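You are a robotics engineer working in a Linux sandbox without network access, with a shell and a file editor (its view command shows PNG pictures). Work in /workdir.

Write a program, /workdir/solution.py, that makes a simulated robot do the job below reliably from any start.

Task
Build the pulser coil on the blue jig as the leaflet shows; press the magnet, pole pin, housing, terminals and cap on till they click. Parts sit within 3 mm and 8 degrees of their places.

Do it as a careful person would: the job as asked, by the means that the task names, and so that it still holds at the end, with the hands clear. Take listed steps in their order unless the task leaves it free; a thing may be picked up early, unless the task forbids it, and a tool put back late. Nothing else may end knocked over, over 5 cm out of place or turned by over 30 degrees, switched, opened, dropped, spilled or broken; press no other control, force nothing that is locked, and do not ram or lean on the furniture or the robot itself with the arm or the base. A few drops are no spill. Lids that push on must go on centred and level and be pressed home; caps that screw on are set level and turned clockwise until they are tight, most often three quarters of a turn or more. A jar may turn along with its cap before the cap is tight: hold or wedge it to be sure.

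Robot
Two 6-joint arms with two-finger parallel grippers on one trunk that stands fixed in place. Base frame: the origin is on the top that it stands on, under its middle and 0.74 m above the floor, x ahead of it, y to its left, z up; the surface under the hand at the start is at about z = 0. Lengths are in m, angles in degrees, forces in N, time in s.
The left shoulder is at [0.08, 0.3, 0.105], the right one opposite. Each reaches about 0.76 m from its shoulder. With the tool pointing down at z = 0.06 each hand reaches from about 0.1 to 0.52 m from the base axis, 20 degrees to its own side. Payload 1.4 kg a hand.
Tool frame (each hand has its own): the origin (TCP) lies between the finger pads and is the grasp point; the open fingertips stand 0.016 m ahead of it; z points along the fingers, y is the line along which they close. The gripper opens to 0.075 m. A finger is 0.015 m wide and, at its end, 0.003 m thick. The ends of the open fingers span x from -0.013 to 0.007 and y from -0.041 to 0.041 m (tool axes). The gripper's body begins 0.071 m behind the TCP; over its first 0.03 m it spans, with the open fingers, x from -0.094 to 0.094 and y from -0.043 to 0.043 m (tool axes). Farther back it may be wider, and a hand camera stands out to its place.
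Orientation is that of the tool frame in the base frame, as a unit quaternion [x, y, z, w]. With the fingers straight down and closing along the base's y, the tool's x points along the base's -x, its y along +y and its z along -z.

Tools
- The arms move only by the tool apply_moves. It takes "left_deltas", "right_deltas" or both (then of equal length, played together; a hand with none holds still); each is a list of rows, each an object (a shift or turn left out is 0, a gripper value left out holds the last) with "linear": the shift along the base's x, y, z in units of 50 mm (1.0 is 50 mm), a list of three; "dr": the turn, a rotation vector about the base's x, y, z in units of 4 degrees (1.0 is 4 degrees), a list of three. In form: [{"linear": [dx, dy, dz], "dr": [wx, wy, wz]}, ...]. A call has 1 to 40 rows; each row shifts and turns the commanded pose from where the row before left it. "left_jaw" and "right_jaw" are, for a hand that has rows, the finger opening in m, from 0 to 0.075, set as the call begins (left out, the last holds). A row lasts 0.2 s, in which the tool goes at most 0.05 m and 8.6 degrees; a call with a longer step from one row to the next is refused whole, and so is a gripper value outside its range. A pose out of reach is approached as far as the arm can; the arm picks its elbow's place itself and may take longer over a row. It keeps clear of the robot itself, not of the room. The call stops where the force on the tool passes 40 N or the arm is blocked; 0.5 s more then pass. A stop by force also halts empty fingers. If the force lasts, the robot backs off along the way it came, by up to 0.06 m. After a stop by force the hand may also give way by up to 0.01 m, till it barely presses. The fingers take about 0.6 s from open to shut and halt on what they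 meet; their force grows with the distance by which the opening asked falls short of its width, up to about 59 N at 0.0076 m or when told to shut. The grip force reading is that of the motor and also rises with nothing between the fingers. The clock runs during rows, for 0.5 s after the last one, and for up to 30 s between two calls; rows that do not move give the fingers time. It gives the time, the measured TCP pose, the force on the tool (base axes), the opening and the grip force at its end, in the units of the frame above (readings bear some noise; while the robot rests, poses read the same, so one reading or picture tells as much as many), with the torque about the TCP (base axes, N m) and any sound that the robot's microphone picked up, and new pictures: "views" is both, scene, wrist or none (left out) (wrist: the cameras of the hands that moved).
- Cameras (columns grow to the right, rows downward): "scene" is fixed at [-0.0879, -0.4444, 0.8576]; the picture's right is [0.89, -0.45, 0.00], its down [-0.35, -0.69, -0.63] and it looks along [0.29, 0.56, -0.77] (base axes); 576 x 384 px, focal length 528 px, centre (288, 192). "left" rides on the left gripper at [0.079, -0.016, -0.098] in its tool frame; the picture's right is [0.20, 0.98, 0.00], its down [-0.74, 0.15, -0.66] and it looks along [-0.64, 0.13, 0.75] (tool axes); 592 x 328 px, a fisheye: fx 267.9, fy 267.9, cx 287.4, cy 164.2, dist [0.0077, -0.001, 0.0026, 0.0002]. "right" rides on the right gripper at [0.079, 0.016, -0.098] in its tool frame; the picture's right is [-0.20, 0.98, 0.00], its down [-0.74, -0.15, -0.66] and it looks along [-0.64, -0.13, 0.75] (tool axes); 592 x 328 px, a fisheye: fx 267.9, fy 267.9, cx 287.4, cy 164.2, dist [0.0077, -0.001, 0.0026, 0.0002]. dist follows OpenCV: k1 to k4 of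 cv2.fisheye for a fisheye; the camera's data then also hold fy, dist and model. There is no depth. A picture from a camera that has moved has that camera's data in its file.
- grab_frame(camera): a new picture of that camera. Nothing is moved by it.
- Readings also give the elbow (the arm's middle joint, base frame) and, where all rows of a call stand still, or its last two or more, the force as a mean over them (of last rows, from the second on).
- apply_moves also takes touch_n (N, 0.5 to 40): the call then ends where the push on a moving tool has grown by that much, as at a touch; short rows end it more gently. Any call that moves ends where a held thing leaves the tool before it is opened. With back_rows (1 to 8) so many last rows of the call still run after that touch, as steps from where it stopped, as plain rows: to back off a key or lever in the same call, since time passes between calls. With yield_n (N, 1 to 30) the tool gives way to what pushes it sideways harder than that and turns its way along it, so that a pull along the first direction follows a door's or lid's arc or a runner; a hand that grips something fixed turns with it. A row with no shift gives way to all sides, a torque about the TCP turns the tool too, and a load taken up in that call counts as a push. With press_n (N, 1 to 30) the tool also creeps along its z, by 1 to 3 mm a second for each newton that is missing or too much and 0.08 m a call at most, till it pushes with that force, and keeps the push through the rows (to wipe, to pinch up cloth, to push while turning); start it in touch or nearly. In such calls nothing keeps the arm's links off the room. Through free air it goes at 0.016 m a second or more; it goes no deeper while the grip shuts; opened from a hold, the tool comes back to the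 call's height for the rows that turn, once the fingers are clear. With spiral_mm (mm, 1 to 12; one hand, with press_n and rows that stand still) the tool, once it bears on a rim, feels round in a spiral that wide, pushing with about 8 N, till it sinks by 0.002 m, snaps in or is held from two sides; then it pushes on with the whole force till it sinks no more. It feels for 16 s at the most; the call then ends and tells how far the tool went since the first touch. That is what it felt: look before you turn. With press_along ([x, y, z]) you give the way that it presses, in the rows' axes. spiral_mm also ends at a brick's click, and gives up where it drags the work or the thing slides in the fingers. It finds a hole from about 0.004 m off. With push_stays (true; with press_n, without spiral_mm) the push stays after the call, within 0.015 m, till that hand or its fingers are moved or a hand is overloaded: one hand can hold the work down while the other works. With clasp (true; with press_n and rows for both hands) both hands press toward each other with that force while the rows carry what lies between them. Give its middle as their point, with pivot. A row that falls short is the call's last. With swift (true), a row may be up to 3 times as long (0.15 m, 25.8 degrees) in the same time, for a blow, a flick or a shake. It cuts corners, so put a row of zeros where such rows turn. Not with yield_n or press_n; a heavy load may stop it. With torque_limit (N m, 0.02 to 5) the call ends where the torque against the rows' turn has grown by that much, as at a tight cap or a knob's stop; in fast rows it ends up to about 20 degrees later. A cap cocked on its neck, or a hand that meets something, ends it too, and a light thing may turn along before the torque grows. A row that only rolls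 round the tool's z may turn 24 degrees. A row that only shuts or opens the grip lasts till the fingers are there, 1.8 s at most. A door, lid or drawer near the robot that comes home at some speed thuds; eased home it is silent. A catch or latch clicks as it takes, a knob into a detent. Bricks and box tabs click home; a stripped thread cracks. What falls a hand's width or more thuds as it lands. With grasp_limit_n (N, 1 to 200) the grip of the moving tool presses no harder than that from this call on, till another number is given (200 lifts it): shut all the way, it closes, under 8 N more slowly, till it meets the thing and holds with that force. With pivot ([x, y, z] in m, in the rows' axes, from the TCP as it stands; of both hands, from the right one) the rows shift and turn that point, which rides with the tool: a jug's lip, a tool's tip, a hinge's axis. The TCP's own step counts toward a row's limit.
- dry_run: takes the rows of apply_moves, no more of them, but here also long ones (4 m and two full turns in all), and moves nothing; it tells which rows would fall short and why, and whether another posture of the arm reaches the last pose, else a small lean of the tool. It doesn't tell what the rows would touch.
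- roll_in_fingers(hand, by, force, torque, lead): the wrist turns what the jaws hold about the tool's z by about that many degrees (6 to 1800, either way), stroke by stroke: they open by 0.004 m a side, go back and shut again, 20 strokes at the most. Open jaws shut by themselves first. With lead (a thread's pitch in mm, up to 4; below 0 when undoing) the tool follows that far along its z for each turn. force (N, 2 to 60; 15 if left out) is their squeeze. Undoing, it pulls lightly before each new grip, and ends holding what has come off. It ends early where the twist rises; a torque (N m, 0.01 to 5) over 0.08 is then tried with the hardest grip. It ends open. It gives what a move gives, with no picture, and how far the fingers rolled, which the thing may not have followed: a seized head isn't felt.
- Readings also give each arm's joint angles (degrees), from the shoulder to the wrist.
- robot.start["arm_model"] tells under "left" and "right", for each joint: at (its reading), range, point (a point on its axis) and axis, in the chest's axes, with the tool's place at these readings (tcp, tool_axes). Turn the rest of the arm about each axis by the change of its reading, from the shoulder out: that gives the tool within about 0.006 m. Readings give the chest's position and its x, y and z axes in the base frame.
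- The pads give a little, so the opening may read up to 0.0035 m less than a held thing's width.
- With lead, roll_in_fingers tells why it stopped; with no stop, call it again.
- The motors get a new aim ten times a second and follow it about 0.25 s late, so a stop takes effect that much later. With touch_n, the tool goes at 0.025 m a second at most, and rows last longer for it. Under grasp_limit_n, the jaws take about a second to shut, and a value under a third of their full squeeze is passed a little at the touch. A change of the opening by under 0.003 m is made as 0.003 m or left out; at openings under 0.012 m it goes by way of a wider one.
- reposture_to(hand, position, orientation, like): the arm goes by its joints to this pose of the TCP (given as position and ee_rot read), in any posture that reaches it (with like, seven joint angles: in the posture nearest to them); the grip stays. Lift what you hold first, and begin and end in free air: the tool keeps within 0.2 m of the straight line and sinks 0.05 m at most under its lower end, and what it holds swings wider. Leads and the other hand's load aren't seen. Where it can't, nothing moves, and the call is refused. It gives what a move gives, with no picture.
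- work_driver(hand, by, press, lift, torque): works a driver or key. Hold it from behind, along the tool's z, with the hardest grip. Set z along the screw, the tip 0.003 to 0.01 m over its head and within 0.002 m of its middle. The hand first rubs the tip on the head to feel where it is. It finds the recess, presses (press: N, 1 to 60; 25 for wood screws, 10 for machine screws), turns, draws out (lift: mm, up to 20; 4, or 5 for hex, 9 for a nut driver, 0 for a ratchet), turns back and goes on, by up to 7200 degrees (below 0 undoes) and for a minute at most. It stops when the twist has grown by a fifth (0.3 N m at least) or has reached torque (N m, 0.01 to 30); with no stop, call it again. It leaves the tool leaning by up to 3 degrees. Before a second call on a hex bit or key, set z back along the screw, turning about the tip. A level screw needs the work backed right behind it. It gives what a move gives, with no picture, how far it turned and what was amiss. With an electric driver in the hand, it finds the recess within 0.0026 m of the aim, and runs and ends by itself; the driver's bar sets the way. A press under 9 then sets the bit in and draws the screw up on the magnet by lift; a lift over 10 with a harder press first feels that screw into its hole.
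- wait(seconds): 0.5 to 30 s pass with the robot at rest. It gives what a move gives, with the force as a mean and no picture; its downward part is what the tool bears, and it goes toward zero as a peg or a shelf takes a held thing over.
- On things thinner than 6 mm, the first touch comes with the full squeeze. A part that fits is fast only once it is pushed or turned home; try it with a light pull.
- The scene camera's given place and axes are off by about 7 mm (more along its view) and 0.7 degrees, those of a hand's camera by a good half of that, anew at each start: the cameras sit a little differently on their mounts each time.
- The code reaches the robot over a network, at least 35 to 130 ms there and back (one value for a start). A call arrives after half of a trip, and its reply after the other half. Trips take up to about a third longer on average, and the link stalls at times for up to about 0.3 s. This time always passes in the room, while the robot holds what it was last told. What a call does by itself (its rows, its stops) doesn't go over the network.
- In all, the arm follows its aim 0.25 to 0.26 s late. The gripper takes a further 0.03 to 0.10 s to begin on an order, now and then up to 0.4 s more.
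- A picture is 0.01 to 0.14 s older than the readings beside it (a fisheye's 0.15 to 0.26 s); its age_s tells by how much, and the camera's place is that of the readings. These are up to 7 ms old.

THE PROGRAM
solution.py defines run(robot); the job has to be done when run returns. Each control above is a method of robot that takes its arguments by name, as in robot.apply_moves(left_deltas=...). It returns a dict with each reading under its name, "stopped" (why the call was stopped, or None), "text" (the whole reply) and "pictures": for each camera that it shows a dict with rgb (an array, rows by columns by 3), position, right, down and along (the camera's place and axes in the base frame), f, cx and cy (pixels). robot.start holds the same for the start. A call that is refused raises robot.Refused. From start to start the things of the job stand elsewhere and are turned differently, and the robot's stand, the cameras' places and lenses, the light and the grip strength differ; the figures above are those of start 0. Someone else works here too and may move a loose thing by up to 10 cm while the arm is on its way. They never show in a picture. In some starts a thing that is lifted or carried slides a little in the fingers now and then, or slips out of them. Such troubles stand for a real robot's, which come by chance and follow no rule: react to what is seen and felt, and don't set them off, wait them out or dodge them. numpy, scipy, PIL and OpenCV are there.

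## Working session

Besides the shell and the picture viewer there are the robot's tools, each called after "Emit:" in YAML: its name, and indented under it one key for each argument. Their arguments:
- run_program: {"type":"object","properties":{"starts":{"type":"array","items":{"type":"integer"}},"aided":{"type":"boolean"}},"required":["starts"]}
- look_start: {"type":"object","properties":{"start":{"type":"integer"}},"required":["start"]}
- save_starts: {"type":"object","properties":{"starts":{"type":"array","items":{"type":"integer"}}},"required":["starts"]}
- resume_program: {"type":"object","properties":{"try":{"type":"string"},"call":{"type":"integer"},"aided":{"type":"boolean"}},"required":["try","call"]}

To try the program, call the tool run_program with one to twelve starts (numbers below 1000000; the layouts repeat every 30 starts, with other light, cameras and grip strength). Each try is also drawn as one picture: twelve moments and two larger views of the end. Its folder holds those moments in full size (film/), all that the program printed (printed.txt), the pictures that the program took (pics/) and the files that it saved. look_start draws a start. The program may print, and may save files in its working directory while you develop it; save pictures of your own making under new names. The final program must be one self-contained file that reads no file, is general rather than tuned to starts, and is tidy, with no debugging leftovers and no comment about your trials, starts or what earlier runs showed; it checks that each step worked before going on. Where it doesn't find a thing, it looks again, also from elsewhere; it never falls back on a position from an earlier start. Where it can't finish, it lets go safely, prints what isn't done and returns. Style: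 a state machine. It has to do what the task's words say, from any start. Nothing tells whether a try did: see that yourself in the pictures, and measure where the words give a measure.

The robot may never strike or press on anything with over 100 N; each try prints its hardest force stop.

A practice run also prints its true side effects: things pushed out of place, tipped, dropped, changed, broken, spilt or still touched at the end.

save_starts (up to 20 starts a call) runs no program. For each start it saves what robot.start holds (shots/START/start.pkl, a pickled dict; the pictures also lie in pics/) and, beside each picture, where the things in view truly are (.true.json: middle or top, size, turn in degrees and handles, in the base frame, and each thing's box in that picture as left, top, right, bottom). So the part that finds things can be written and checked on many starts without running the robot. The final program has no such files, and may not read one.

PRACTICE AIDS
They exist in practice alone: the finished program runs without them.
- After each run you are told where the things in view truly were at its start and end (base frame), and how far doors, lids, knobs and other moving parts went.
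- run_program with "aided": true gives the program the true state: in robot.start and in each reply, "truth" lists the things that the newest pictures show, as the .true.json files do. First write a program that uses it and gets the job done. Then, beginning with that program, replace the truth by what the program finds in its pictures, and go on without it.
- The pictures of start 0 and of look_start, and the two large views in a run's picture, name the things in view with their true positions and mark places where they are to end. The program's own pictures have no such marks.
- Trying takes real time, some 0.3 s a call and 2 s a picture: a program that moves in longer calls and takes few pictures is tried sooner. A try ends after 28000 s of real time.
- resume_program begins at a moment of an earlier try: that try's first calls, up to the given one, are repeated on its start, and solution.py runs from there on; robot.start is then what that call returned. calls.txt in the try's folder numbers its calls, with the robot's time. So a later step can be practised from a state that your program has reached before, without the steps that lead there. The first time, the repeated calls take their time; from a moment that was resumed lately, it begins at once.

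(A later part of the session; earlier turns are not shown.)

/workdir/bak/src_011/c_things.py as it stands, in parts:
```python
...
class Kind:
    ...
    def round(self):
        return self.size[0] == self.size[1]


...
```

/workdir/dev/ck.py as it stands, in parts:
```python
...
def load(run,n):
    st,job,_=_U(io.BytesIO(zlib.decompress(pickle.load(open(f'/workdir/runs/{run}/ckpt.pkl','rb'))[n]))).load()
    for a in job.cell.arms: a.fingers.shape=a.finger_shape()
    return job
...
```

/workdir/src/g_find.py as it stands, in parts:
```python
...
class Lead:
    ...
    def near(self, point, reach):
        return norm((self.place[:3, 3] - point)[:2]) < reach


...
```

```bash
cd /workdir && cat dev/data.py dev/u2.py dev/drop.py dev/hooks.py dev/build.py dev/pe.py; ls runs | tail -60; du -sh runs; df -h /workdir
```

```text
exec(open('/workdir/dev/u2.py').read())
RUNS=[f'014_start{n}' for n in (31,34,35,37,43,44,45,47,49,50,55,59)]
NAMES = {'bracket': 'coil bracket', 'magnet': 'round magnet', 'pole pin': 'pole pin', 'bobbin': 'wound bobbin', 'housing': 'coil housing', 'terminal': 'green terminal', 'cap': 'red pole cap'}
KIND={NAMES[k.name]:k for k,_ in STEPS}
def load(run):
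    L=loadlog(run); V,J=pickle.load(open(f'/workdir/runs/{run}/views.pkl','rb')); out=[]
    yp=min([t for e in L for t in e[2].get('truth') or [] if t['name']=='yellow plug'],key=lambda t:t['centre'][1],default=None)
    off=(J[:3,3]-[yp['centre'][0]-.061,yp['centre'][1]-.322,0])*[1,1,0] if yp else 0
    for n,p,w,tool,state,kind in V:
        (h,pic),=L[n][2]['pictures'].items(); v=View(pic); v.pose=p; v.blockers=[(finger_shape(round(w*1e3,1)),tool,.8*MM)]
        v.n,v.state,v.kind,v.hand=n,state,kind,h
        v.truth=[dict(t,centre=np.array(t['centre'])+off) for t in L[n][2].get('truth') or [] if 'size' in t and 'yaw' in t]; out.append(v)
    return out,J
def truths(views):
    T=[]
    for v in views:
        for t in v.truth:
            if not any(u['name']==t['name'] and norm(u['centre']-t['centre'])<.008 for u in T): T.append(t)
    return T
import pickle,glob,json,sys
for _f in sorted(glob.glob('/workdir/src/*.py')): exec(compile(open(_f).read(),_f,'exec'))
np.set_printoptions(precision=2,suppress=True,linewidth=170)
def crop(im,c,half,zoom,flip=True,gamma=1.0):
    M=np.array([[1/zoom,0,c[0]-half],[0,1/zoom,c[1]-half]])
    o=cv2.warpAffine(np.asarray(im).astype(np.uint8),M,(int(round(2*half*zoom)),)*2,flags=cv2.INTER_CUBIC|cv2.WARP_INVERSE_MAP)[...,::-1]
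    if gamma!=1: o=(255*(o/255.)**gamma).astype(np.uint8)
    return np.ascontiguousarray(o[::-1,::-1] if flip else o)
def sheet(ims,cols,path='/workdir/tmp/a.png'):
    ims=list(ims)
    while len(ims)%cols: ims.append(np.zeros_like(ims[0]))
    cv2.imwrite(path,np.vstack([np.hstack(ims[i:i+cols]) for i in range(0,len(ims),cols)]))
exec(open('/workdir/dev/rl.py').read())
def loadlog(p): return readlog(f'/workdir/runs/{p}/log.pkl')

# dev experiment: the kind under test comes first and is dropped again and again
TESTED = [CAP]; MOST = 520
def _carry(self):
    cell, arm, kind = self.cell, self.arm, self.kind
    rng = np.random.default_rng(REC.n + int(abs(cell.jig.position[1]) * 1e7))
    cell.go(arm, self.above_seat(kind.travel + 12 * MM), pace=0.02)
    self.check_grip()
    self.watch(carried=True)
    t = truth_of(kind, self.part.position)
    dbg('@@ carried', kind.name, 'true tilt', t and t['tilt'], 'setbacks', self.setbacks); print(LINES[-1])
    if REC.n > MOST: return State.FINISH
    spot = Planner(cell, self.part, self.seat()).free_spots[arm][rng.integers(3)][1]
    spot = spot + (cell.jig.position * [1, 1, 0] - spot) * rng.uniform(0, 0.7)
    with suppress(Setback):
        cell.go(arm, hand_pose(spot + UP * rng.uniform(0.06, 0.085), bearing(spot - arm.chain.foot) + rng.uniform(-1, 1), rng.uniform(-10, 30) * DEG))
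    arm.set_jaw(self.plan.width + 12 * MM)
    self.failed, self.setbacks = [], 0
    raise Setback('dropped')
Job.carry = _carry
STEPS.sort(key=lambda s: s[0] not in TESTED)


import pickle, time, traceback
np.set_printoptions(precision=1, suppress=True, linewidth=170)
U = np.r_[[1e3] * 3, [57.3] * 3]
class Recorder:
    def __init__(self, robot):
        self.robot, self.start, self.Refused = robot, robot.start, robot.Refused
        self.file = open('log.pkl', 'wb'); pickle.dump(('start', {}, dict(robot.start)), self.file); self.truth = robot.start.get('truth'); self.n = 0; self.t0 = time.time(); self.all = list(self.truth or [])
    def __getattr__(self, name):
        def f(**kw):
            if self.n > globals().get("MOST", 920) + 180 or time.time() - self.t0 > 2700: raise RuntimeError('dev cap')
            r = getattr(self.robot, name)(**kw)
            self.n += 1
            if not isinstance(self.robot, Replay): pickle.dump((name, kw, dict(r)), self.file); self.file.flush()
            if r.get('truth') and r.get('pictures'):
                self.truth = r['truth']
                self.all = [t for t in self.all if not any(u['name'] == t['name'] and (('terminal' not in t['name'] and 'plug' not in t['name']) or norm(np.subtract(u['centre'], t['centre'])) < .01) for u in self.truth)] + self.truth
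            extra = [l for l in r['text'].split('\n') if not l.startswith(('left_', 'right_', 'chest', 'clock', 'stops so far', 'pictures')) and 'joints allow' not in l]
            if extra and (name != 'dry_run' or 'short by' in r['text']) and name != 'grab_frame': dbg('    ##', name, r.get('stopped') or '', ' | '.join(extra)[:300 if name != 'dry_run' else 120])
            return r
        return f
def readlog(path):
    f = open(path, 'rb'); L = pickle.load(f)
    if isinstance(L, list): return L
    L = [L]
    with suppress(EOFError, pickle.UnpicklingError):
        while True: L.append(pickle.load(f))
    return L
class Replay:
    class Refused(Exception): pass
    class End(BaseException): pass
    def __init__(self, path):
        self.log = readlog(path); self.start = self.log[0][2]; self.i = 0
    def __getattr__(self, name):
        def f(**kw):
            self.i += 1
            if self.i >= len(self.log) or self.log[self.i][0] != name: raise Replay.End(f'{self.i} {name}')
            return self.log[self.i][2]
        return f
REC = JOB = None; LINES = []; SHOTS = []; LAST = [None]; VIEWS = []
def dbg(*a):
    LINES.append(f'[{REC.n}] ' + ' '.join(f'{x:.2f}' if isinstance(x, float) else ' '.join(str(x).split(' ')) for x in a))
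NAMES = {'bracket': 'coil bracket', 'magnet': 'round magnet', 'pole pin': 'pole pin', 'bobbin': 'wound bobbin', 'housing': 'coil housing', 'terminal': 'green terminal', 'cap': 'red pole cap'}
def truth_of(kind, near):
    c = [t for t in REC.truth or [] if t['name'] == NAMES[kind.name]]
    return min(c, key=lambda t: norm(t['centre'] - near)) if c else None
def true_jig():
    yp = min([t for t in REC.all if t['name'] == 'yellow plug'], key=lambda t: t['centre'][1])['centre']
    return np.array([yp[0] - .061, yp[1] - .322, JIG_TOP])
_match = match
def match(view, shape, expected, ways, blockers, *a, **k):
    m = _match(view, shape, expected, ways, blockers, *a, **k)
    LAST[0] = (m, expected, blockers)
    return m
_photo = Cell.photo
def photo(self, arm):
    v = _photo(self, arm); v.n = REC.n; VIEWS.append([v.n, v.pose, arm.opening, inverse(arm.camera.local()), STATE[0], JOB.kind.name if len(self.built) < 8 else ''])
    return v
Cell.photo = photo
_sight = Cell.sight
def sight(self, arm, view, thing, *a, **k):
    r = _sight(self, arm, view, thing, *a, **k)
    m, e, bl = LAST[0]; VIEWS[-1][1] = view.pose
    name = thing.kind.name if thing.kind else 'jig' if thing is self.jig else 'fingers'
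    if m:
        s = ''
        if thing.kind:
            p = thing.pose(); t = truth_of(thing.kind, p[:3, 3]); j = self.jig.pose()[:3, 3]
            s = f' at {(p[:3, 3] - j * [1, 1, 0]) * 1e3} tilt {tilt_of(p) / DEG:.1f}' + (f" true {(t['centre'] - true_jig() * [1, 1, 0]) * 1e3} {t['tilt']}" if t else '')
        dbg(f'  {arm.name[0]} see', name, 'ok' if r else 'NO', f'sc {m.score:.2f} sh {m.share:.2f} su {m.surprise:.0f}', gap(view.pose @ e, view.pose @ m.place) * U, s)
        SHOTS.append((REC.n, getattr(view, 'n', 0), arm.name, name, bool(r), m.score, Outline(view, thing.shape, m.place, bl).at.astype(np.float32), m.place))
    else: dbg(f'  {arm.name[0]} see', name, 'out of view')
    return r
Cell.sight = sight
STATE = ['']
def _wrap(cls, name, after=None, before=None):
    f = getattr(cls, name)
    def g(self, *a, **k):
        if before: before(self, *a, **k)
        try: r = f(self, *a, **k)
        except Setback as s:
            if before: dbg('!!! setback', s)
            raise
        if after: after(self, r, *a, **k)
        return r
    setattr(cls, name, g)
import io, zlib, base64
CKPT = {}; RESUME = None
class _P(pickle.Pickler):
    def persistent_id(self, o):
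        if o is REC: return ('g', 'REC')
        if isinstance(o, type) and globals().get(o.__name__) is o and o.__module__ == __name__: return ('g', o.__name__)
        for i, (k, _) in enumerate(STEPS):
            if o is k: return ('k', i)
            if o is k.shape: return ('s', i)
        if isinstance(o, Shape): return ('j', 0) if o is JIG else ('g', 'STRAP') if o is STRAP else ('g', 'RIG') if o is RIG else ('b', BOARDS.index(o)) if o in BOARDS else ('f', 0)
class _U(pickle.Unpickler):
    def persistent_load(self, p):
        return globals()[p[1]] if p[0] == 'g' else STEPS[p[1]][0] if p[0] == 'k' else STEPS[p[1]][0].shape if p[0] == 's' else JIG if p[0] == 'j' else BOARDS[p[1]] if p[0] == 'b' else finger_shape(20)
def _save(n):
    b = io.BytesIO(); _P(b).dump((n, JOB, REC.all)); CKPT[REC.n] = zlib.compress(b.getvalue())
def _enter(n):
    def f(self):
        if n == STATE[0] == 'INSERT': return
        STATE[0] = n; _save(n); dbg('==', n, self.kind.name if len(self.cell.built) < 8 else '', f'cpu {time.process_time():.0f}')
    return f
def _state(tag):
    j = JOB; a = j.arm
    dbg('   ', tag, 'off', j.off_seat() * U, 'F', a.force, 'lag', (gap(a.reading, a.aim) * U)[:3], 'w', a.opening * 1e3)
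def install():
    for s in State:
        if hasattr(Job, s.name.lower()): _wrap(Job, s.name.lower(), before=_enter(s.name))
    _wrap(Arm, 'lower', lambda s, r, *a: _state('lowered') if STATE[0] not in ('GRASP', 'SET_DOWN') else dbg('    floor', r, 'tips', apply(s.pose(), FINGERTIP)[:, 2] * 1e3, s.force, s.lag * 1e3))
    _wrap(Job, 'check_grip', lambda s, r: STATE[0] == 'GRASP' and dbg('    grip', s.arm.opening * 1e3, s.arm.value('gripper_force'), '' if s.arm.held else gap(s.part.pose() @ s.plan.grip, s.arm.pose()) * U))
    _wrap(Arm, 'push', lambda s, r, j, p, f: _state(f'push {f}'))
    _wrap(Finder, 'leads', lambda s, r, k, c: r and r[0].merit > -.12 and dbg('    lead', k.name, *[f'{l.merit:.2f} {((l.place[:3, 3] - JOB.cell.jig.position * [1, 1, 0]) * 1e3).round()} t{tilt_of(l.place) / DEG:.0f}' + (f' h{bearing(l.place[:3, 2]) / DEG:.0f}' if l.place[2, 2] < .5 else '') for l in r[:3] if l.merit > -.12]))
    _wrap(Finder, 'find_boards', lambda s, r: dbg('    boards', len(s.cell.boards), 'rig', s.cell.rig and ((apply(s.cell.rig.pose(), s.cell.rig.shape.corners[[0, -1]]) - s.cell.jig.position)[:, :2].ravel() * 1e3).round()))
    _wrap(Planner, 'best', lambda s, p: dbg('  plan', p.arm.name, 'at', s.place[:3, 3] * 1e3, 'tilt', round(tilt_of(s.place) / DEG), 'lean', round(np.arcsin((s.place @ p.grip)[2, 0]) / DEG), 'heading', round(bearing((s.place @ p.grip)[:3, 1]) / DEG - 90), 'w', round(p.width * 1e3), round(p.opening * 1e3), 'cost', float(p.cost), 'risk', float(s.risk(s.place @ p.grip, p.width, p.opening)),
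        *(('seat heading', round(bearing((s.seat @ p.hold)[:3, 1]) / DEG - 90)) if p.hold is not None else ('spot', p.spot[:3, 3] * 1e3, round(np.arcsin(p.spot[2, 0]) / DEG)))))
def run(robot):
    global REC, JOB
    REC = Recorder(robot); t0 = time.time(); install()
    try:
        if RESUME:
            n, JOB, REC.all = _U(io.BytesIO(zlib.decompress(base64.b64decode(RESUME)))).load()
            for a in JOB.cell.arms: a.fingers.shape = a.finger_shape()
            JOB.find_jig = lambda: (JOB.__dict__.pop('find_jig'), State[n])[1]
        else: JOB = Job(REC)
        JOB.run()
    except Exception: dbg(traceback.format_exc()); print(LINES[-1][-300:])
    finally:
        dbg(f'real {time.time() - t0:.0f} s cpu {time.process_time():.0f}')
        pickle.dump(CKPT, open('ckpt.pkl', 'wb'))
        pickle.dump(SHOTS, open('shots.pkl', 'wb')); pickle.dump((VIEWS, JOB.cell.jig and JOB.cell.jig.pose()), open('views.pkl', 'wb')); open('dbg.txt', 'w').write('\n'.join(LINES) + '\n')
# build.py [extra dev files...] [RUN:CALL]   -> solution.py (dev build);  build.py final -> plain program
import sys, glob, pickle, base64, os
os.chdir('/workdir')
s = ''.join(open(f).read() for f in sorted(glob.glob('src/*.py')))
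if sys.argv[1:] != ['final']:
    s += open('dev/hooks.py').read()
    for a in sys.argv[1:]:
        if ':' in a:
            run, n = a.split(':'); s += f"RESUME = {base64.b64encode(pickle.load(open(f'runs/{run}/ckpt.pkl', 'rb'))[int(n)])!r}\n"
        else: s += open(f'dev/{a}.py').read()
compile(s, 'solution.py', 'exec'); open('solution.py', 'w').write(s)
# perception eval: pe.py survey|close[,kin...] [runs]   prints true merit / best junk merit (x100)
exec(open('/workdir/dev/data.py').read())
import time
from multiprocessing import Pool
np.set_printoptions(precision=0,suppress=True,linewidth=170); cv2.setNumThreads(1)
def mkcell(J):
    c=Cell.__new__(Cell); c.belief=Belief(); c.add_jig(J); c.rig=None; from types import SimpleNamespace as N; c.arms=[N(chain=N(foot=np.array([.06,y,0]))) for y in (-.3,.3)]; c.boards,c.loose,c.built,c.bench=[],[],[],None; return c
def judge(kind,L,T,near=None):
    ts=[t for t in T if t['name']==NAMES[kind.name]]
    if not L or not ts: return f'!!{kind.name}:none'
    if near is not None: L=sorted(L,key=lambda l:not l.near(near,.015))
    m,p=L[0].merit,L[0].place
    t=min(ts,key=lambda t:norm(t['centre']-p[:3,3])); e=(p[:3,3]-t['centre'])*1e3; tt=t['tilt']%180 if kind in(MAGNET,BOBBIN) else t['tilt']; dt=tilt_of(p)/DEG-tt
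    riv=max([l.merit for l in L if min(norm(u['centre']-l.place[:3,3]) for u in ts)>.02],default=-1)
    bad=norm(e[:2])>18 or abs(e[2])>2.5 or abs(dt)>4
    rank=[f'{i}:{l.merit*100:.0f}' for i,l in enumerate(L) if min(norm(u['centre']-l.place[:3,3]) for u in ts)<.02]
    return (f'!!{rank}' if bad else '')+f'{kind.name[:3]} {m*100:.0f}'+(f'/{riv*100:.0f}' if riv>-.12 else '')+(f' {e} t{tilt_of(p)/DEG:.0f}/{tt}' if bad or tt>3 else '')+(f' h{bearing(p[:3,2])/DEG:.0f}' if tt>45 else '')
def tile(v,kind,p,txt):
    c=v.project(p[:3,3]); h=max(24,kind.radius*1.5*268/norm(p[:3,3]-v.pose[:3,3])); z=80/h; im=crop(v.rgb,c,h,z,flip=False,gamma=.8)
    for q in ((Outline(v,kind.shape,inverse(v.pose)@p,[]).at[:,::3].reshape(-1,2)-c+h)*z).round().astype(int):
        if 0<=q.min() and q.max()<160: im[q[1],q[0]]=(0,255,255)
    im=np.ascontiguousarray(im[::-1,::-1]); cv2.putText(im,txt,(2,11),0,.4,(255,255,255)); return im
def tiles(f,run,kind,L,T):
    o=[]; t=[t for t in T if t['name']==NAMES[kind.name]]; m,p=(L[0].merit,L[0].place) if L else (0,None)
    for q,txt in ((p,f'{run[-2:]} {kind.name[:3]} {m*100:.0f}'),(pose(min(t,key=lambda t:0 if p is None else norm(t['centre']-p[:3,3]))['centre']) if t else None,'true')):
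        vs=[] if q is None else f.best_views(apply(q,kind.shape.corners[::7]),1)
        o.append(tile(vs[0],kind,q,txt) if vs else np.zeros((160,160,3),np.uint8))
    return o
def first_survey(V):
    i=[v.state for v in V].index('SURVEY'); S=[]
    while i<len(V) and V[i].state=='SURVEY': S.append(V[i]); i+=1
    return S
def surveyed(run):
    V,J=load(run); S=first_survey(V); c=mkcell(J)
    f=Finder(c,S,spread(2.5,.5),grid(J[:3,3]*[1,1,0],SURVEYED)); c.bench=f.bench(); f.find_boards()
    return V,S,c,f
def one(run):
    ims=[]; t0=time.time(); out=[]; V,S,c,f=surveyed(run); T=truths(S)
    if len(c.boards)<2: out.append('!!boards')
    if MODE=='survey':
        out.append(str(c.rig and (apply(c.rig.pose(), c.rig.shape.corners[[0, -1]]) - c.jig.position)[:, :2].ravel() * 1e3))
        for kind in (CAP,TERMINAL,TERMINAL,BRACKET,HOUSING,BOBBIN,MAGNET,PIN):
            L=f.leads(kind,5); out.append(judge(kind,L,T))
            if '!!' in out[-1]: ims+=tiles(f,run,kind,L,T)
            if L and L[0].merit>Lead.LIKELY: c.add_loose(kind,L[0].place)
    else:
        I=[v for v in V if v.state=='INSPECT']; i=0; done=[]
        while i<len(I):
            vs=[I[i]]+[v for v in I[i+1:i+2] if v.kind==I[i].kind and v.n<=I[i].n+4]; i+=len(vs); kind=KIND[NAMES[vs[0].kind]]; T=truths(vs)
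            ts=[t for t in T if t['name']==NAMES[kind.name] and t['centre'][2]<.035 and all(norm(v.project(t['centre'])-[287,105])<50 for v in vs)]
            if not ts or (ONLY and kind.name[:3] not in ONLY) or len(vs)<2: continue
            t=min(ts,key=lambda t:norm(vs[0].project(t['centre'])-[287,105])); c.loose=[]
            if sum(norm(t['centre']-d)<.003 for d in done)>=1+bool(ONLY): continue
            done.append(t['centre'])
            f=Finder(c,vs,spread(1.5,.3),grid(t['centre'],(.07,.07)))
            for b in c.boards: f.refit(b,spread((4,4,.1),(.05,.05,1)))
            f.lay_out()
            for k in (CAP,TERMINAL,BRACKET,HOUSING,BOBBIN,MAGNET,PIN):
                if k is not kind and not any(u['name']==NAMES[k.name] and norm(u['centre']-t['centre'])<.09 for u in T): continue
                L=f.leads(k,2)
                if k is kind:
                    out.append(judge(kind,L,T,t['centre'] if k is TERMINAL else None))
                    if '!!' in out[-1] or ONLY: ims+=tiles(f,run,kind,L,T)[:2-bool(ONLY)]
                    break
                if L and L[0].merit>0: c.add_loose(k,L[0].place)
    return f'{run[-2:]} {time.time()-t0:.0f}s '+' | '.join(out),ims
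if __name__=='__main__' and sys.argv[0].endswith('pe.py'):
    MODE,*ONLY=sys.argv[1].split(',')
    with Pool(2) as P:
        I=[]
        for r,i in P.imap(one,[x.split('/')[-1] for r in sys.argv[2:] or ['01[45]_*'] for x in sorted(glob.glob('/workdir/runs/'+r))]): print(r,flush=True); I+=i
    if I: sheet(I[:56],8)
029_start194
030_start181
030_start184
030_start197
030_start200
030_start202
030_start203
030_start204
030_start206
030_start207
030_start224
031_start204
032_start240
032_start241
032_start242
032_start243
032_start248
032_start250
032_start252
032_start253
032_start265
032_start268
033_start244
033_start245
033_start246
033_start254
033_start255
033_start257
033_start258
033_start259
033_start260
033_start269
034_start247
034_start249
034_start251
034_start256
034_start257
034_start261
034_start262
034_start263
034_start264
034_start285
035_start143614
035_start162896
035_start220908
035_start29441
035_start324742
035_start520109
035_start776022
035_start789786
035_start804351
035_start804817
036_start300
036_start303
036_start306
036_start309
036_start312
036_start316
036_start323
036_start324742
14G	runs
Filesystem      Size  Used Avail Use% Mounted on
/dev/vda        252G   16G   66G  19% /
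```

View /workdir/tmp/o.png

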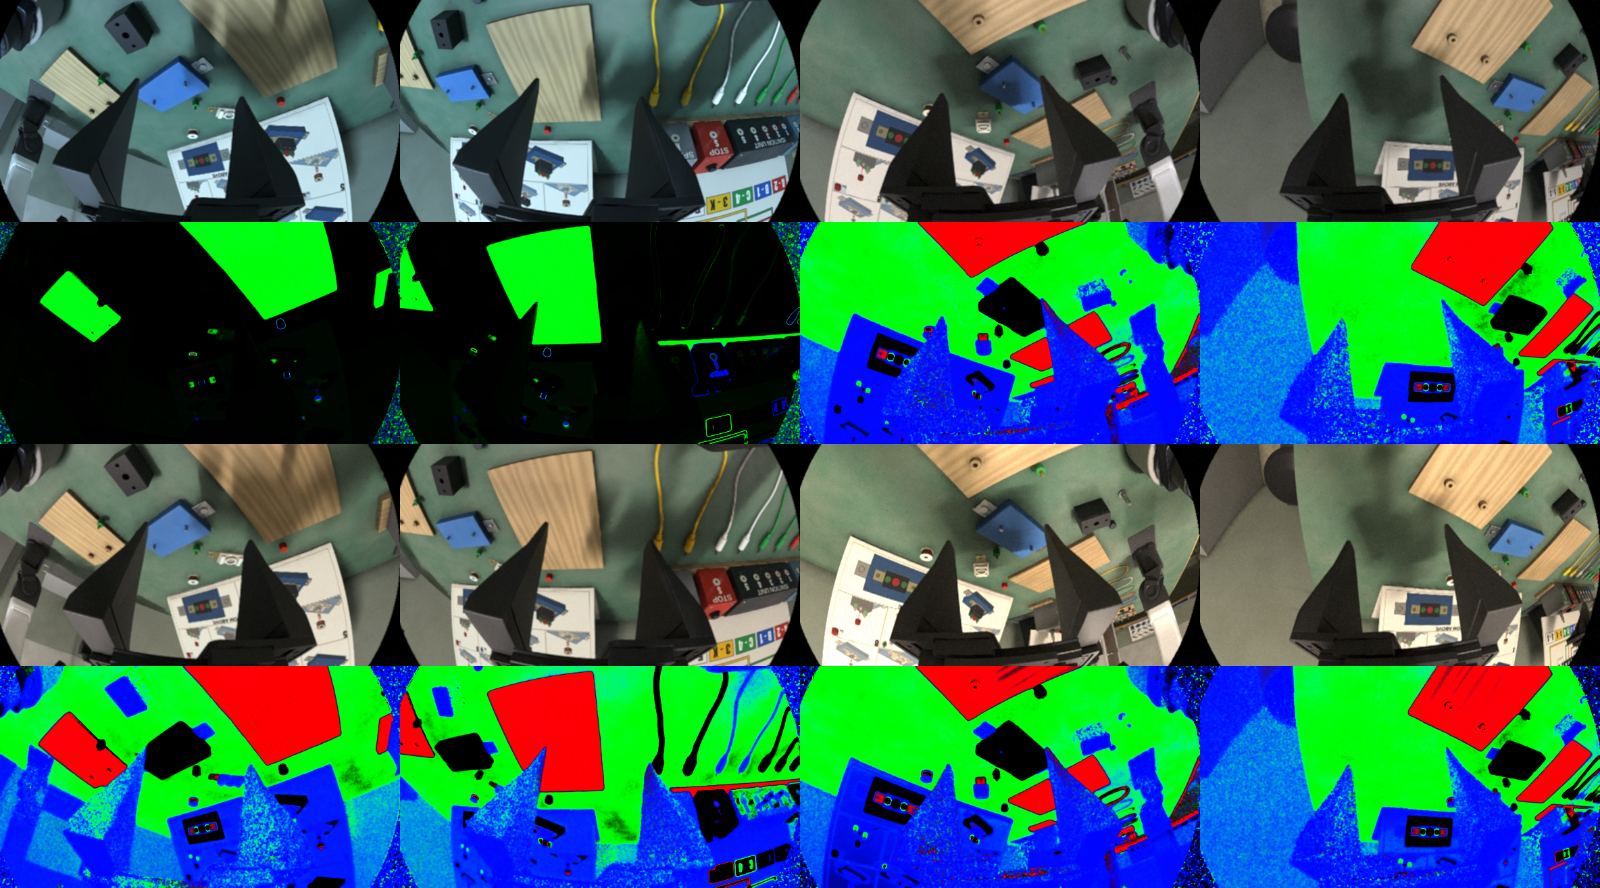

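```bash
cd /workdir && cat src/f_cell.py src/h_plan.py; ls runs/035_start324742 runs/036_start300; ls runs/035_start324742/pics | head -5
```

```text
# --------------------------------------------------------------------------- the workplace

@lru_cache(maxsize=32)
def hand_points(narrow, wide):
    """Points on the hand, in tool axes, while its jaws go between two openings (mm)."""
    points = list(product(np.linspace(-94, 94, 11), np.linspace(-45, 45, 5), (-71, -120)))
    points += product((-105, -55, -5), (-40, 0, 40), (-160, -200))
    for z in (15, 11, 6, 0, -7, -15, -25, -36, -48, -60):
        back = np.interp(z, (-62, 15), (-72, -6.9))
        outer = wide / 2 + np.interp(z, (-62, -12, 15), (28, 7.6, 2.9))
        points += product(np.linspace(back, 6.4, 6), (-outer, -narrow / 2, narrow / 2, outer), [z])
    return np.array(points) * MM


class Cell:
    """The robot at its bench, and all that it knows of both."""

    def __init__(self, robot):
        self.link, self.belief = Link(robot), Belief()
        self.arms = [Arm(name, self.link, self.belief) for name in ("right", "left")]
        self.parked = set()
        self.jig = self.strap = self.rig = self.bench = None
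        self.boards, self.loose, self.built = [], [], []

    def photo(self, arm):
        view = View(self.link.call("grab_frame", camera=arm.name)["pictures"][arm.name])
        view.pose = arm.camera.pose()
        view.blockers = [(arm.fingers.shape, inverse(arm.camera.local()), 0.8 * MM)]
        return view

    @property
    def fixtures(self):
        return [self.jig, self.strap, *self.boards]

    @property
    def things(self):
        return self.fixtures + self.built + self.loose

    def sight(self, arm, view, thing, least=0.3):
        """Look for a thing in a hand's new picture and, if it is there, learn from it."""
        seen = view.in_blue() if thing is self.jig else copy(view) if thing is arm.fingers else view
        if thing is arm.fingers:
            seen.blockers = []
        found = thing.find(arm.camera, seen, self.things + [arm.held] * bool(arm.held), least)
        view.pose = arm.camera.pose()
        return found

    def sight_carried(self, arm, view):
        """Look at the part in a hand. If it fits far better elsewhere, it has slid in the fingers."""
        before, outcomes = self.belief.state(), []
        swivel = 0 if arm.held.kind.round else 8
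        for slide, doubt in ((spread(0, 0), 0), (spread((2.5, 0, 3), (0, swivel, 0)), 0.1)):
            self.belief.restore(before)
            self.belief.loosen(arm.held, slide)
            found = self.sight(arm, view, arm.held)
            outcomes.append(((found.merit if found else 0.25) - doubt, self.belief.state()))
        self.belief.restore(max(outcomes, key=first)[1])

    def glimpse_jig(self, arm, view):
        """Take in roughly where a hand's picture has the jig, so that its edges can be found."""
        def where():
            return inverse(arm.camera.pose()) @ self.jig.pose()

        share, place = spot_jig(view)
        if share > 0.7:
            rates = self.belief.rates(where, arm.camera.keys + self.jig.keys)[:3]
            self.belief.measure(rates, gap(where(), inverse(view.pose) @ place)[:3], [6 * MM] * 3)

    def touches(self, thing, corners, height):
        """Take in that the lowest of these corners of a thing is at this height."""
        def where():
            return pose(min(apply(thing.pose(), corners), key=lambda point: point[2]))

        rates = self.belief.rates(where, thing.keys)[2:3]
        self.belief.measure(rates, [height - where()[2, 3]], [0.4 * MM])

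    def risk(self, tool, points, but=None):
        """A measure of how near points that ride on a tool come to anything: 3 for a touch."""
        margin = 0.07 * np.maximum(FINGERTIP[0, 2] - points[:, 2], 0)
        points = apply(tool, points)
        gaps = [4 * (points[:, 2] - margin).min(), (self.bench.wall_distance(points) - margin).min(),
                norm(apply(tool, HAND_CAMERA)[:2]) - TRUNK_FOOT]
        near = [thing for thing in self.things if thing is not but and norm(thing.position - tool[:3, 3]) < 0.22]
        gaps += [thing.distance(points, margin, 4 if thing in (self.strap, *self.boards) else 1).min()
                 for thing in near + [self.rig] * bool(self.rig)]
        return 3 * np.exp(-np.array(gaps) / (2.5 * MM)).sum()

    def lowest_route(self, arm, goal, swing):
        """The lowest route to a goal that keeps the hand and its load well clear, and what risk is left."""
        if not self.bench:
            return 0, arm.route(goal, min(arm.pose()[2, 3], goal[2, 3]), swing)
        points, routes = np.r_[hand_points(0, 75), hand_points(25, 50)], []
        if arm.held:
            points = np.r_[hand_points(0, round(arm.opening / MM) + 5), apply(arm.held.local(), arm.held.shape.corners)]
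        with suppress(Setback):
            for height in np.arange(0.075 if arm.held else 0.06, 0.16, 0.015):
                route = arm.route(goal, height, swing)
                level = [shifted(a, -UP * 8 * MM) for a in [arm.pose(), *route] if a[2, 3] > height - MM]
                level += [shifted(a, gap(a, b) / 2) for a, b in zip(level, level[1:])]
                routes.append((max(self.risk(a, points) for a in level), route))
                if routes[-1][0] < 0.1:
                    break
        return min(routes, key=first, default=(np.inf, None))

    def way(self, arm, goal):
        """The safest route to a goal that the arm may take; None if there is none."""
        if arm.stopped:
            arm.lift(0.02)
        routes = []
        by_trunk = min(arm.pose()[0, 3], goal[0, 3]) < 2.5 * TRUNK_FOOT
        for swing in [Swing.DIRECT] + [Swing.WIDE] * int(by_trunk) + [Swing.TUCKED]:
            with suppress(Setback):
                risk, route = self.lowest_route(arm, arm.within_reach(goal), swing)
                if risk < 20 and arm.may_follow(route):
                    routes.append((risk, route))
                if routes and risk < 0.5:
                    break
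        return min(routes, key=first)[1] if routes else None

    def travel(self, arm, route, **options):
        if not route:
            raise Setback(f"there is no way for the {arm.name} arm")
        self.parked.discard(arm)
        arm.move(route, rest=1, **options)
        if norm(gap(arm.aim, arm.reading)[:3]) > 15 * MM:
            raise Setback(f"something holds the {arm.name} arm back")

    def park(self, but=None):
        for arm in self.arms:
            if arm is not but and arm not in self.parked:
                out = arm.side * 12 * DEG
                self.travel(arm, self.way(arm, hand_pose(arm.chain.foot + towards(out) * arm.HANDY + UP * 0.14, out)))
                self.parked.add(arm)

    def go(self, arm, goal, **options):
        self.park(but=arm)
        self.travel(arm, self.way(arm, goal), **options)

    def look_at(self, arm, point, distance, lean, swing=0.0):
        """A picture of a point from this far, just ahead of the fingertips; swing turns the hand.
        None if the arm can't get there."""
        tool = hand_pose(point, bearing(point - arm.chain.foot) - arm.side * swing * DEG, lean * DEG)
        tool = tool @ pose(-apply(arm.camera.local(), unit(np.array([0, -0.22, 1])) * distance))
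        try:
            tool = arm.within_reach(tool, 30 * DEG)
        except Setback:
            return None
        if self.bench and self.risk(tool, hand_points(0, 75)) > 1:
            return None
        self.park(but=arm)
        if not (route := self.way(arm, tool)):
            return None
        self.travel(arm, route, jaw=0.075)
        return self.photo(arm)

    def look_around(self, stations):
        """Pictures from those stations that can be reached, placed by the jig where they show it."""
        for arm, *station in stations:
            if view := self.look_at(arm, *station):
                self.sight(arm, view, self.jig, 0.5)
                yield view

    def add_jig(self, place):
        self.jig = Thing(self.belief, place, spread((14, 14, 0.3), (0.05, 0.05, 2.5)), JIG)
        self.strap = Thing(Belief(), pose(UP * (STRAP_TOP - JIG_TOP)), spread(0, 0), STRAP, self.jig)

    def add_loose(self, kind, place):
        tilt, heading = (0.2, 0.01) if kind.round and abs(place[2, 2]) > 0.9 else (1, 3)
        self.loose.append(Thing(self.belief, place, spread((3, 3, 0.5), (tilt, tilt, heading)), kind.shape, kind=kind))
        return self.loose[-1]


# ------------------------------------------------------------------------ choosing a grip

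@dataclass
class Plan:
    """How to take a part, and where to."""

    arm: Arm
    grip: np.ndarray  # the tool's pose in the part's frame
    width: float  # of the part between the fingers
    opening: float
    cost: float
    hold: np.ndarray = None  # the same grip in the frame that the part has on the jig
    spot: np.ndarray = None  # or else the tool's pose for setting it down on the bench

    @property
    def steep(self):
        """Whether the fingers stand at a steep angle to the part's axis, as on a lying terminal."""
        return self.grip[2, 2] > -np.cos(40 * DEG)


class Planner:
    """Finds a way to bring a part to its seat or, failing that, into a better pose on the bench."""

    LEANS = np.array([-36, -30, -20, -10, 0, 10, 20, 30, 36]) * DEG

    def __init__(self, cell, part, seat, failed=(), setbacks=0):
        self.cell, self.part, self.seat, self.failed = cell, part, seat, failed
        self.too_risky = 9 + 2 * setbacks
        self.kind, self.place = part.kind, part.pose()
        self.quarters = round(tilt_of(self.place) / (np.pi / 2))

    def best(self):
        grips = sorted(self.grips(), key=lambda plan: plan.cost)
        for finish in (self.to_seat, self.to_its_foot, self.to_free_spot):
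            plans = (finish(grip) for grip in grips if self.can_take(grip))
            while some := list(islice(filter(None, plans), 16)):
                for plan in sorted(some, key=lambda plan: plan.cost):
                    end = plan.spot if plan.hold is None else self.seat @ plan.hold
                    self.cell.park(but=plan.arm)
                    if all(self.cell.way(plan.arm, goal) for goal in (self.place @ plan.grip, end)):
                        return plan
        raise Setback("neither hand can take it where it lies")

    def grips(self):
        if self.kind.round and self.quarters != 1:
            axes = [towards(angle) for angle in np.arange(24) * 15 * DEG]
        else:
            axes = [axis for axis in (*np.eye(3), *-np.eye(3)) if abs(self.place[2, :3] @ axis) < 0.45]
        for axis, lean in product(axes, self.LEANS):
            across = self.place[:3, :3] @ axis
            down = unit(across * across[2] - UP)
            rotation = np.c_[np.cross(across, down), across, down] @ turn(-ACROSS * lean)
            full = (*self.kind.size, self.kind.height)[np.abs(axis).argmax()]
            for grip, width in self.stretches(self.grip_at(self.place[:3, :3].T @ rotation), full):
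                risk, opening, tool = self.safest(self.place @ grip, width)
                for arm in self.cell.arms * int(risk < self.too_risky):
                    repeats = sum(np.exp(-norm(gap(tool, other)[3:]) / 0.6) for other in self.failed)
                    cost = risk + self.strain(arm, tool) + 2 * repeats + 1.5 * np.log(width / self.kind.size[1]) ** 2
                    yield Plan(arm, inverse(self.place) @ tool, width, opening, cost)

    def stretches(self, grip, width):
        """Where along the part the fingers may take it, and how wide it is there.
        From the head's side they take a pin by its head; a lying terminal can be moved by a peg."""
        if self.kind is PIN and grip[2, 2] > 0.2:
            grip, width = shifted(grip, -UP * 6 * MM), max(width, PIN_HEAD * MM)
        yield grip, width
        if self.kind is TERMINAL and abs(grip[2, 0]) > 0.97:
            for along in (-13.5 * MM, 13.5 * MM):
                yield shifted(grip, UP * (along - apply(grip, FINGERTIP)[:, 2].mean())), PEG * MM

    def fits(self, tool, width):
        """Whether the jaws can shut to this width without meeting a wider stretch of the part."""
        corners = apply(inverse(tool) @ self.place, self.kind.shape.corners)
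        return finger_shape(round(width / MM) + 4).distance(corners).min() > 1.2 * MM

    def safest(self, tool, width):
        """Where it is tight, the jaws open less and grip a little off the part's middle, or higher up."""
        short = self.kind.shape.lowest(self.place) + 0.6 * MM - apply(tool, FINGERTIP)[:, 2].min()
        options = [(np.inf, width, tool)]
        for up, off in product((0, 3) if self.quarters else (0,), (0, -3, 3)):
            aside = shifted(tool, UP * (max(short, 0) + up * MM) + np.cross(tool[:3, 1], UP) * off * MM)
            for play in (10, 6.5, 4.5) if self.fits(aside, width) else ():
                opening, handicap = width + play * MM, 12 / play - 1.2 + abs(off) / 2 + up / 1.5
                if len(options) == 1 or handicap < min(map(first, options)) < 100:
                    options.append((self.risk(aside, width, opening) + handicap, opening, aside))
        return min(options, key=first)

    def grip_at(self, rotation):
        """The tool's pose in the part's frame when it is turned like this."""
        tips = FINGERTIP @ rotation.T
        onward = UP if rotation[2, 2] > 0.2 else -UP
        position = (rotation[:, 2] * 7.8 * MM - tips.mean(0)) * [1, 1, 0]
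        return pose(position + onward * (self.kind.height / 2 - self.kind.bare - (tips @ onward).max()), rotation)

    def risk(self, tool, narrow, wide):
        return self.cell.risk(tool, hand_points(round(narrow / MM), round(wide / MM)), self.part)

    @staticmethod
    def strain(arm, tool):
        """How awkward a pose is for an arm."""
        out = (tool[:3, 3] - arm.chain.foot)[:2]
        roll = wrapped(bearing(tool[:3, 1]) - bearing(out) - np.pi / 2)
        lean = np.arcsin(tool[2, 0])
        return (roll / 1.4) ** 2 + max(lean, -1.5 * lean) / 0.4 + ((norm(out) - 0.31) / 0.17) ** 2

    @staticmethod
    def can_lower(arm, tool, height):
        return all(arm.room(shifted(tool, UP * z)) > 3 * DEG for z in (0, height))

    def can_take(self, plan):
        return self.can_lower(plan.arm, self.place @ plan.grip, 0.035)

    def to_seat(self, plan):
        if plan.steep and (self.kind is not TERMINAL or plan.grip[2, 2] > -np.cos(62 * DEG)):
            return None
        if self.kind is PIN and plan.grip[2, 0] < -np.sin(25 * DEG):  # the camera would see it too flatly to centre it
            return None
        options = []
        for angle in np.arange(0, 360, 15 if self.kind.round else 180) * DEG:
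            hold = pose(rotation=turn(UP * angle)) @ plan.grip
            cost = self.strain(plan.arm, self.seat @ hold)
            if cost < 7:
                options.append((cost + self.risk(self.seat @ hold, plan.width, plan.width + 6 * MM), hold))
        for cost, hold in sorted(options, key=first):
            if cost < self.too_risky and self.can_lower(plan.arm, self.seat @ hold, self.kind.travel + 0.012):
                return replace(plan, hold=hold, cost=plan.cost + cost)
        return None

    def to_its_foot(self, plan):
        """Tip it so far that it falls a quarter turn nearer to upright. A terminal wouldn't stand."""
        return self.to_bench(plan, self.quarters - 1) if self.quarters and self.kind is not TERMINAL else None

    def to_free_spot(self, plan):
        return self.to_bench(plan, self.quarters)

    def put_away(self, plan):
        """The tool's pose for setting down a part that is in the hand."""
        plan = replace(plan, grip=inverse(self.part.local()))
        for quarters in range(3):
            if way := self.to_bench(plan, quarters):
                return way.spot
        raise Setback("there is no room to set it down")

    def to_bench(self, plan, quarters):
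        options = []
        for (handicap, spot), roll, lean in product(self.free_spots[plan.arm],
                                                    np.arange(-100, 101, 20) * DEG, self.LEANS):
            place = hand_pose(spot, bearing(spot - plan.arm.chain.foot) + roll, lean) @ inverse(plan.grip)
            askew = abs(tilt_of(place) - quarters * np.pi / 2)
            if askew < (12 if quarters == self.quarters == 1 else 30) * DEG:
                place = shifted(place, -UP * self.kind.shape.lowest(place))
                tool = place @ plan.grip
                cost = (handicap + askew / (5 * DEG) + self.strain(plan.arm, tool)
                        + self.risk(tool, plan.width, plan.width + 20 * MM))
                options.append((cost + (self.righting(place) if quarters == 1 else 0), tool))
        for cost, tool in sorted(options, key=first):
            if self.can_lower(plan.arm, tool, 0.03):
                return replace(plan, spot=tool, cost=plan.cost + cost)
        return None

    def righting(self, place):
        """The cost of the steep grip that stands the part up once it lies like this."""
        tool = hand_pose(place[:3, 3] + UP * 2 * MM, bearing(-place[:3, 2]), self.LEANS[-1]) @ pose(-FINGERTIP.mean(0))
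        width = self.kind.size[0]
        return min(self.strain(arm, tool) for arm in self.cell.arms) + min(self.risk(tool, width, width + 10 * MM), 15)

    @cached_property
    def free_spots(self):
        """For each arm, some handy spots of bare bench with much room around them, and a handicap for each."""
        spots, room = self.cell.bench.bare_spots()
        room = np.minimum(room, spots[:, 0] - 0.13)
        for thing in self.cell.things:
            room = np.minimum(room, thing.distance(spots))
        best = {arm: [] for arm in self.cell.arms}
        for arm in best:
            handicaps = 200 * np.maximum(0.05 - room, 0) + 20 * (np.abs(norm(spots - arm.chain.foot) - 0.32)
                                                                 + np.maximum(norm(spots - [0.24, 0, 0]) - 0.08, 0))
            for _ in range(3):
                best[arm].append((handicaps.min(), spots[handicaps.argmin()]))
                handicaps[norm(spots - spots[handicaps.argmin()]) < 0.04] = np.inf
        return best

runs/035_start324742:
calls.txt
film
film.png
pics
printed.txt
solution.py

runs/036_start300:
calls.txt
ckpt.pkl
dbg.txt
film
film.png
log.pkl
pics
printed.txt
shots.pkl
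solution.py
views.pkl
000_left.json
000_left.png
000_right.json
000_right.png
000_scene.json
```

```bash
cd /workdir && cat > dev/hue.py <<'EOF'
# collects hue samples of hand pictures for all distinct starts -> tmp/hue.pkl
import glob, re, os, pickle, cv2, numpy as np
best = {}
for d in sorted(glob.glob('/workdir/runs/*_start*')):
    n = int(d.split('start')[-1]); c = len(glob.glob(d + '/pics/*.png'))
    if c > best.get(n, (0, ''))[0]: best[n] = (c, d)
out = {}
for n, (c, d) in sorted(best.items()):
    for hand in ('left', 'right'):
        fs = sorted(glob.glob(f'{d}/pics/*_{hand}.png'))
        S = []
        for f in fs[:12] + fs[12::3]:
            b, g, r = cv2.split(np.log(cv2.GaussianBlur(np.float32(cv2.imread(f)), (0, 0), 0.8) + 6))
            hue = np.dstack([r - g, b - g, g]); S.append((f, np.float16(hue[:len(hue) // 2:4, ::4].reshape(-1, 3))))
        out[n, hand] = S
pickle.dump(out, open('/workdir/tmp/hue.pkl', 'wb')); print(len(out), sum(map(len, out.values())))
EOF
time python3 dev/hue.py; ls runs/036_start300/pics | wc -l;  ls runs/035_start324742/pics | wc -l
```

```text
270 6457
288
434
real	1m4.096s
user	0m53.894s
sys	0m6.420s
```

```bash
cd /workdir && cat > tmp/h1.py <<'EOF'
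import pickle, numpy as np, cv2
np.set_printoptions(precision=2,suppress=True,linewidth=170)
D = pickle.load(open('tmp/hue.pkl','rb'))
def norm(a): return np.linalg.norm(a,axis=-1)
def old(near):
    usual=(-0.17,-0.16); return np.median(np.r_[[usual], near[norm(near-usual)<0.16]],axis=0)
def new(near):
    g = near.sum(1)
    e = np.median(near[g <= np.percentile(g, 20)],axis=0)
    for _ in range(2): e = np.median(np.r_[[e],near[norm(near-e)<0.12]],axis=0)
    return e
R={}
for k,S in D.items():
    if len(S)<4: continue
    N=np.array([new(np.float32(s[:,:2])) for f,s in S]); O=np.array([old(np.float32(s[:,:2])) for f,s in S])
    m=np.median(N,axis=0); R[k]=(m,norm(N-m),norm(O-m),[f for f,s in S])
pickle.dump(R,open('tmp/hue2.pkl','wb'))
M=np.array([r[0] for r in R.values()]); print(len(M),'mean',M.mean(0),'sd',M.std(0),'corr',np.corrcoef(M.T)[0,1])
d=norm(M-(-.17,-.16)); print('dist pct',np.percentile(d,[50,75,90,95,98,100]))
print('sum',np.percentile(M.sum(1),[0,5,50,95,100]),'diff',np.percentile(M[:,0]-M[:,1],[0,5,50,95,100]))
A=np.concatenate([r[1] for r in R.values()]); B=np.concatenate([r[2] for r in R.values()])
print('new dev',np.percentile(A,[50,90,99,99.9,100]),(A>.06).sum(),'old dev',np.percentile(B,[50,90,99,99.9,100]),(B>.06).sum(),len(A))
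for k,r in sorted(R.items(),key=lambda kv:-np.median(kv[1][2]))[:12]: print(k,r[0],'old',np.median(r[2]).round(3),r[2].max().round(2),'new',r[1].max().round(2))
bad=sorted([(e,f) for r in R.values() for e,f in zip(r[1],r[3])])[::-1][:12]
print([(round(float(e),2),f[14:]) for e,f in bad])
ims=[cv2.resize(cv2.imread(f),(400,222)) for e,f in bad]
cv2.imwrite('tmp/o.png',np.vstack([np.hstack(ims[i:i+4]) for i in (0,4,8)]))
EOF
python3 tmp/h1.py
```

```text
270 mean [-0.16 -0.15] sd [0.04 0.04] corr -0.665642996870347
dist pct [0.04 0.07 0.09 0.11 0.13 0.24]
sum [-0.4  -0.37 -0.31 -0.26 -0.23] diff [-0.34 -0.14 -0.01  0.11  0.15]
new dev [0.01 0.03 0.06 0.07 0.08] 47 old dev [0.01 0.03 0.06 0.37 0.38] 64 6457
(300, 'left') [-0.37 -0.03] old 0.365 0.38 new 0.05
(66, 'left') [-0.27 -0.03] old 0.032 0.08 new 0.06
(125, 'left') [-0.19 -0.15] old 0.028 0.05 new 0.05
(118, 'left') [-0.14 -0.15] old 0.025 0.06 new 0.07
(259, 'left') [-0.22 -0.02] old 0.023 0.03 new 0.05
(148, 'left') [-0.24 -0.13] old 0.023 0.07 new 0.07
(128, 'left') [-0.2  -0.12] old 0.022 0.04 new 0.04
(136, 'left') [-0.17 -0.16] old 0.021 0.05 new 0.05
(309, 'left') [-0.2  -0.11] old 0.021 0.04 new 0.04
(204, 'right') [-0.16 -0.12] old 0.02 0.05 new 0.05
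(89, 'right') [-0.19 -0.1 ] old 0.02 0.04 new 0.04
(209, 'right') [-0.17 -0.15] old 0.019 0.05 new 0.05
[(0.08, '018_start64/pics/189_right.png'), (0.07, '014_start34/pics/051_right.png'), (0.07, '023_start149/pics/779_right.png'), (0.07, '022_start148/pics/053_left.png'), (0.07, '018_start85/pics/515_right.png'), (0.07, '017_start65/pics/050_left.png'), (0.07, '033_start245/pics/053_left.png'), (0.07, '035_start776022/pics/076_right.png'), (0.07, '022_start132/pics/076_right.png'), (0.07, '035_start29441/pics/053_left.png'), (0.07, '022_start128/pics/075_right.png'), (0.07, '019_start118/pics/053_left.png')]
```

```bash
cd /workdir && cat > tmp/h2.py <<'EOF'
import pickle, numpy as np, cv2, glob
np.set_printoptions(precision=2,suppress=True,linewidth=170)
def norm(a): return np.linalg.norm(a,axis=-1)
def new(near):
    g = near.sum(1)
    e = np.median(near[g <= np.percentile(g, 20)],axis=0)
    for _ in range(2): e = np.median(np.r_[[e],near[norm(near-e)<0.12]],axis=0)
    return e
F={int(f.split('start')[-1].split('/')[0]):f for f in sorted(glob.glob('runs/*/pics/000_scene.png'))}
M=[]
for n,f in F.items():
    b, g, r = cv2.split(np.log(cv2.GaussianBlur(np.float32(cv2.imread(f)), (0, 0), 0.8) + 6))
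    hue = np.dstack([r - g, b - g]); M.append(np.r_[new(hue[:len(hue) // 2:4, ::4].reshape(-1, 2)),new(hue[::4, ::4].reshape(-1, 2))])
M=np.array(M); print(len(M),M.mean(0),M.std(0),M.min(0),M.max(0), norm(M[:,:2]-M[:,2:]).max())
EOF
python3 tmp/h2.py
```

```text
135 [-0.11 -0.13 -0.14 -0.14] [0.09 0.06 0.05 0.04] [-0.27 -0.25 -0.24 -0.22] [ 0.09  0.01 -0.01 -0.04] 0.22929817
```

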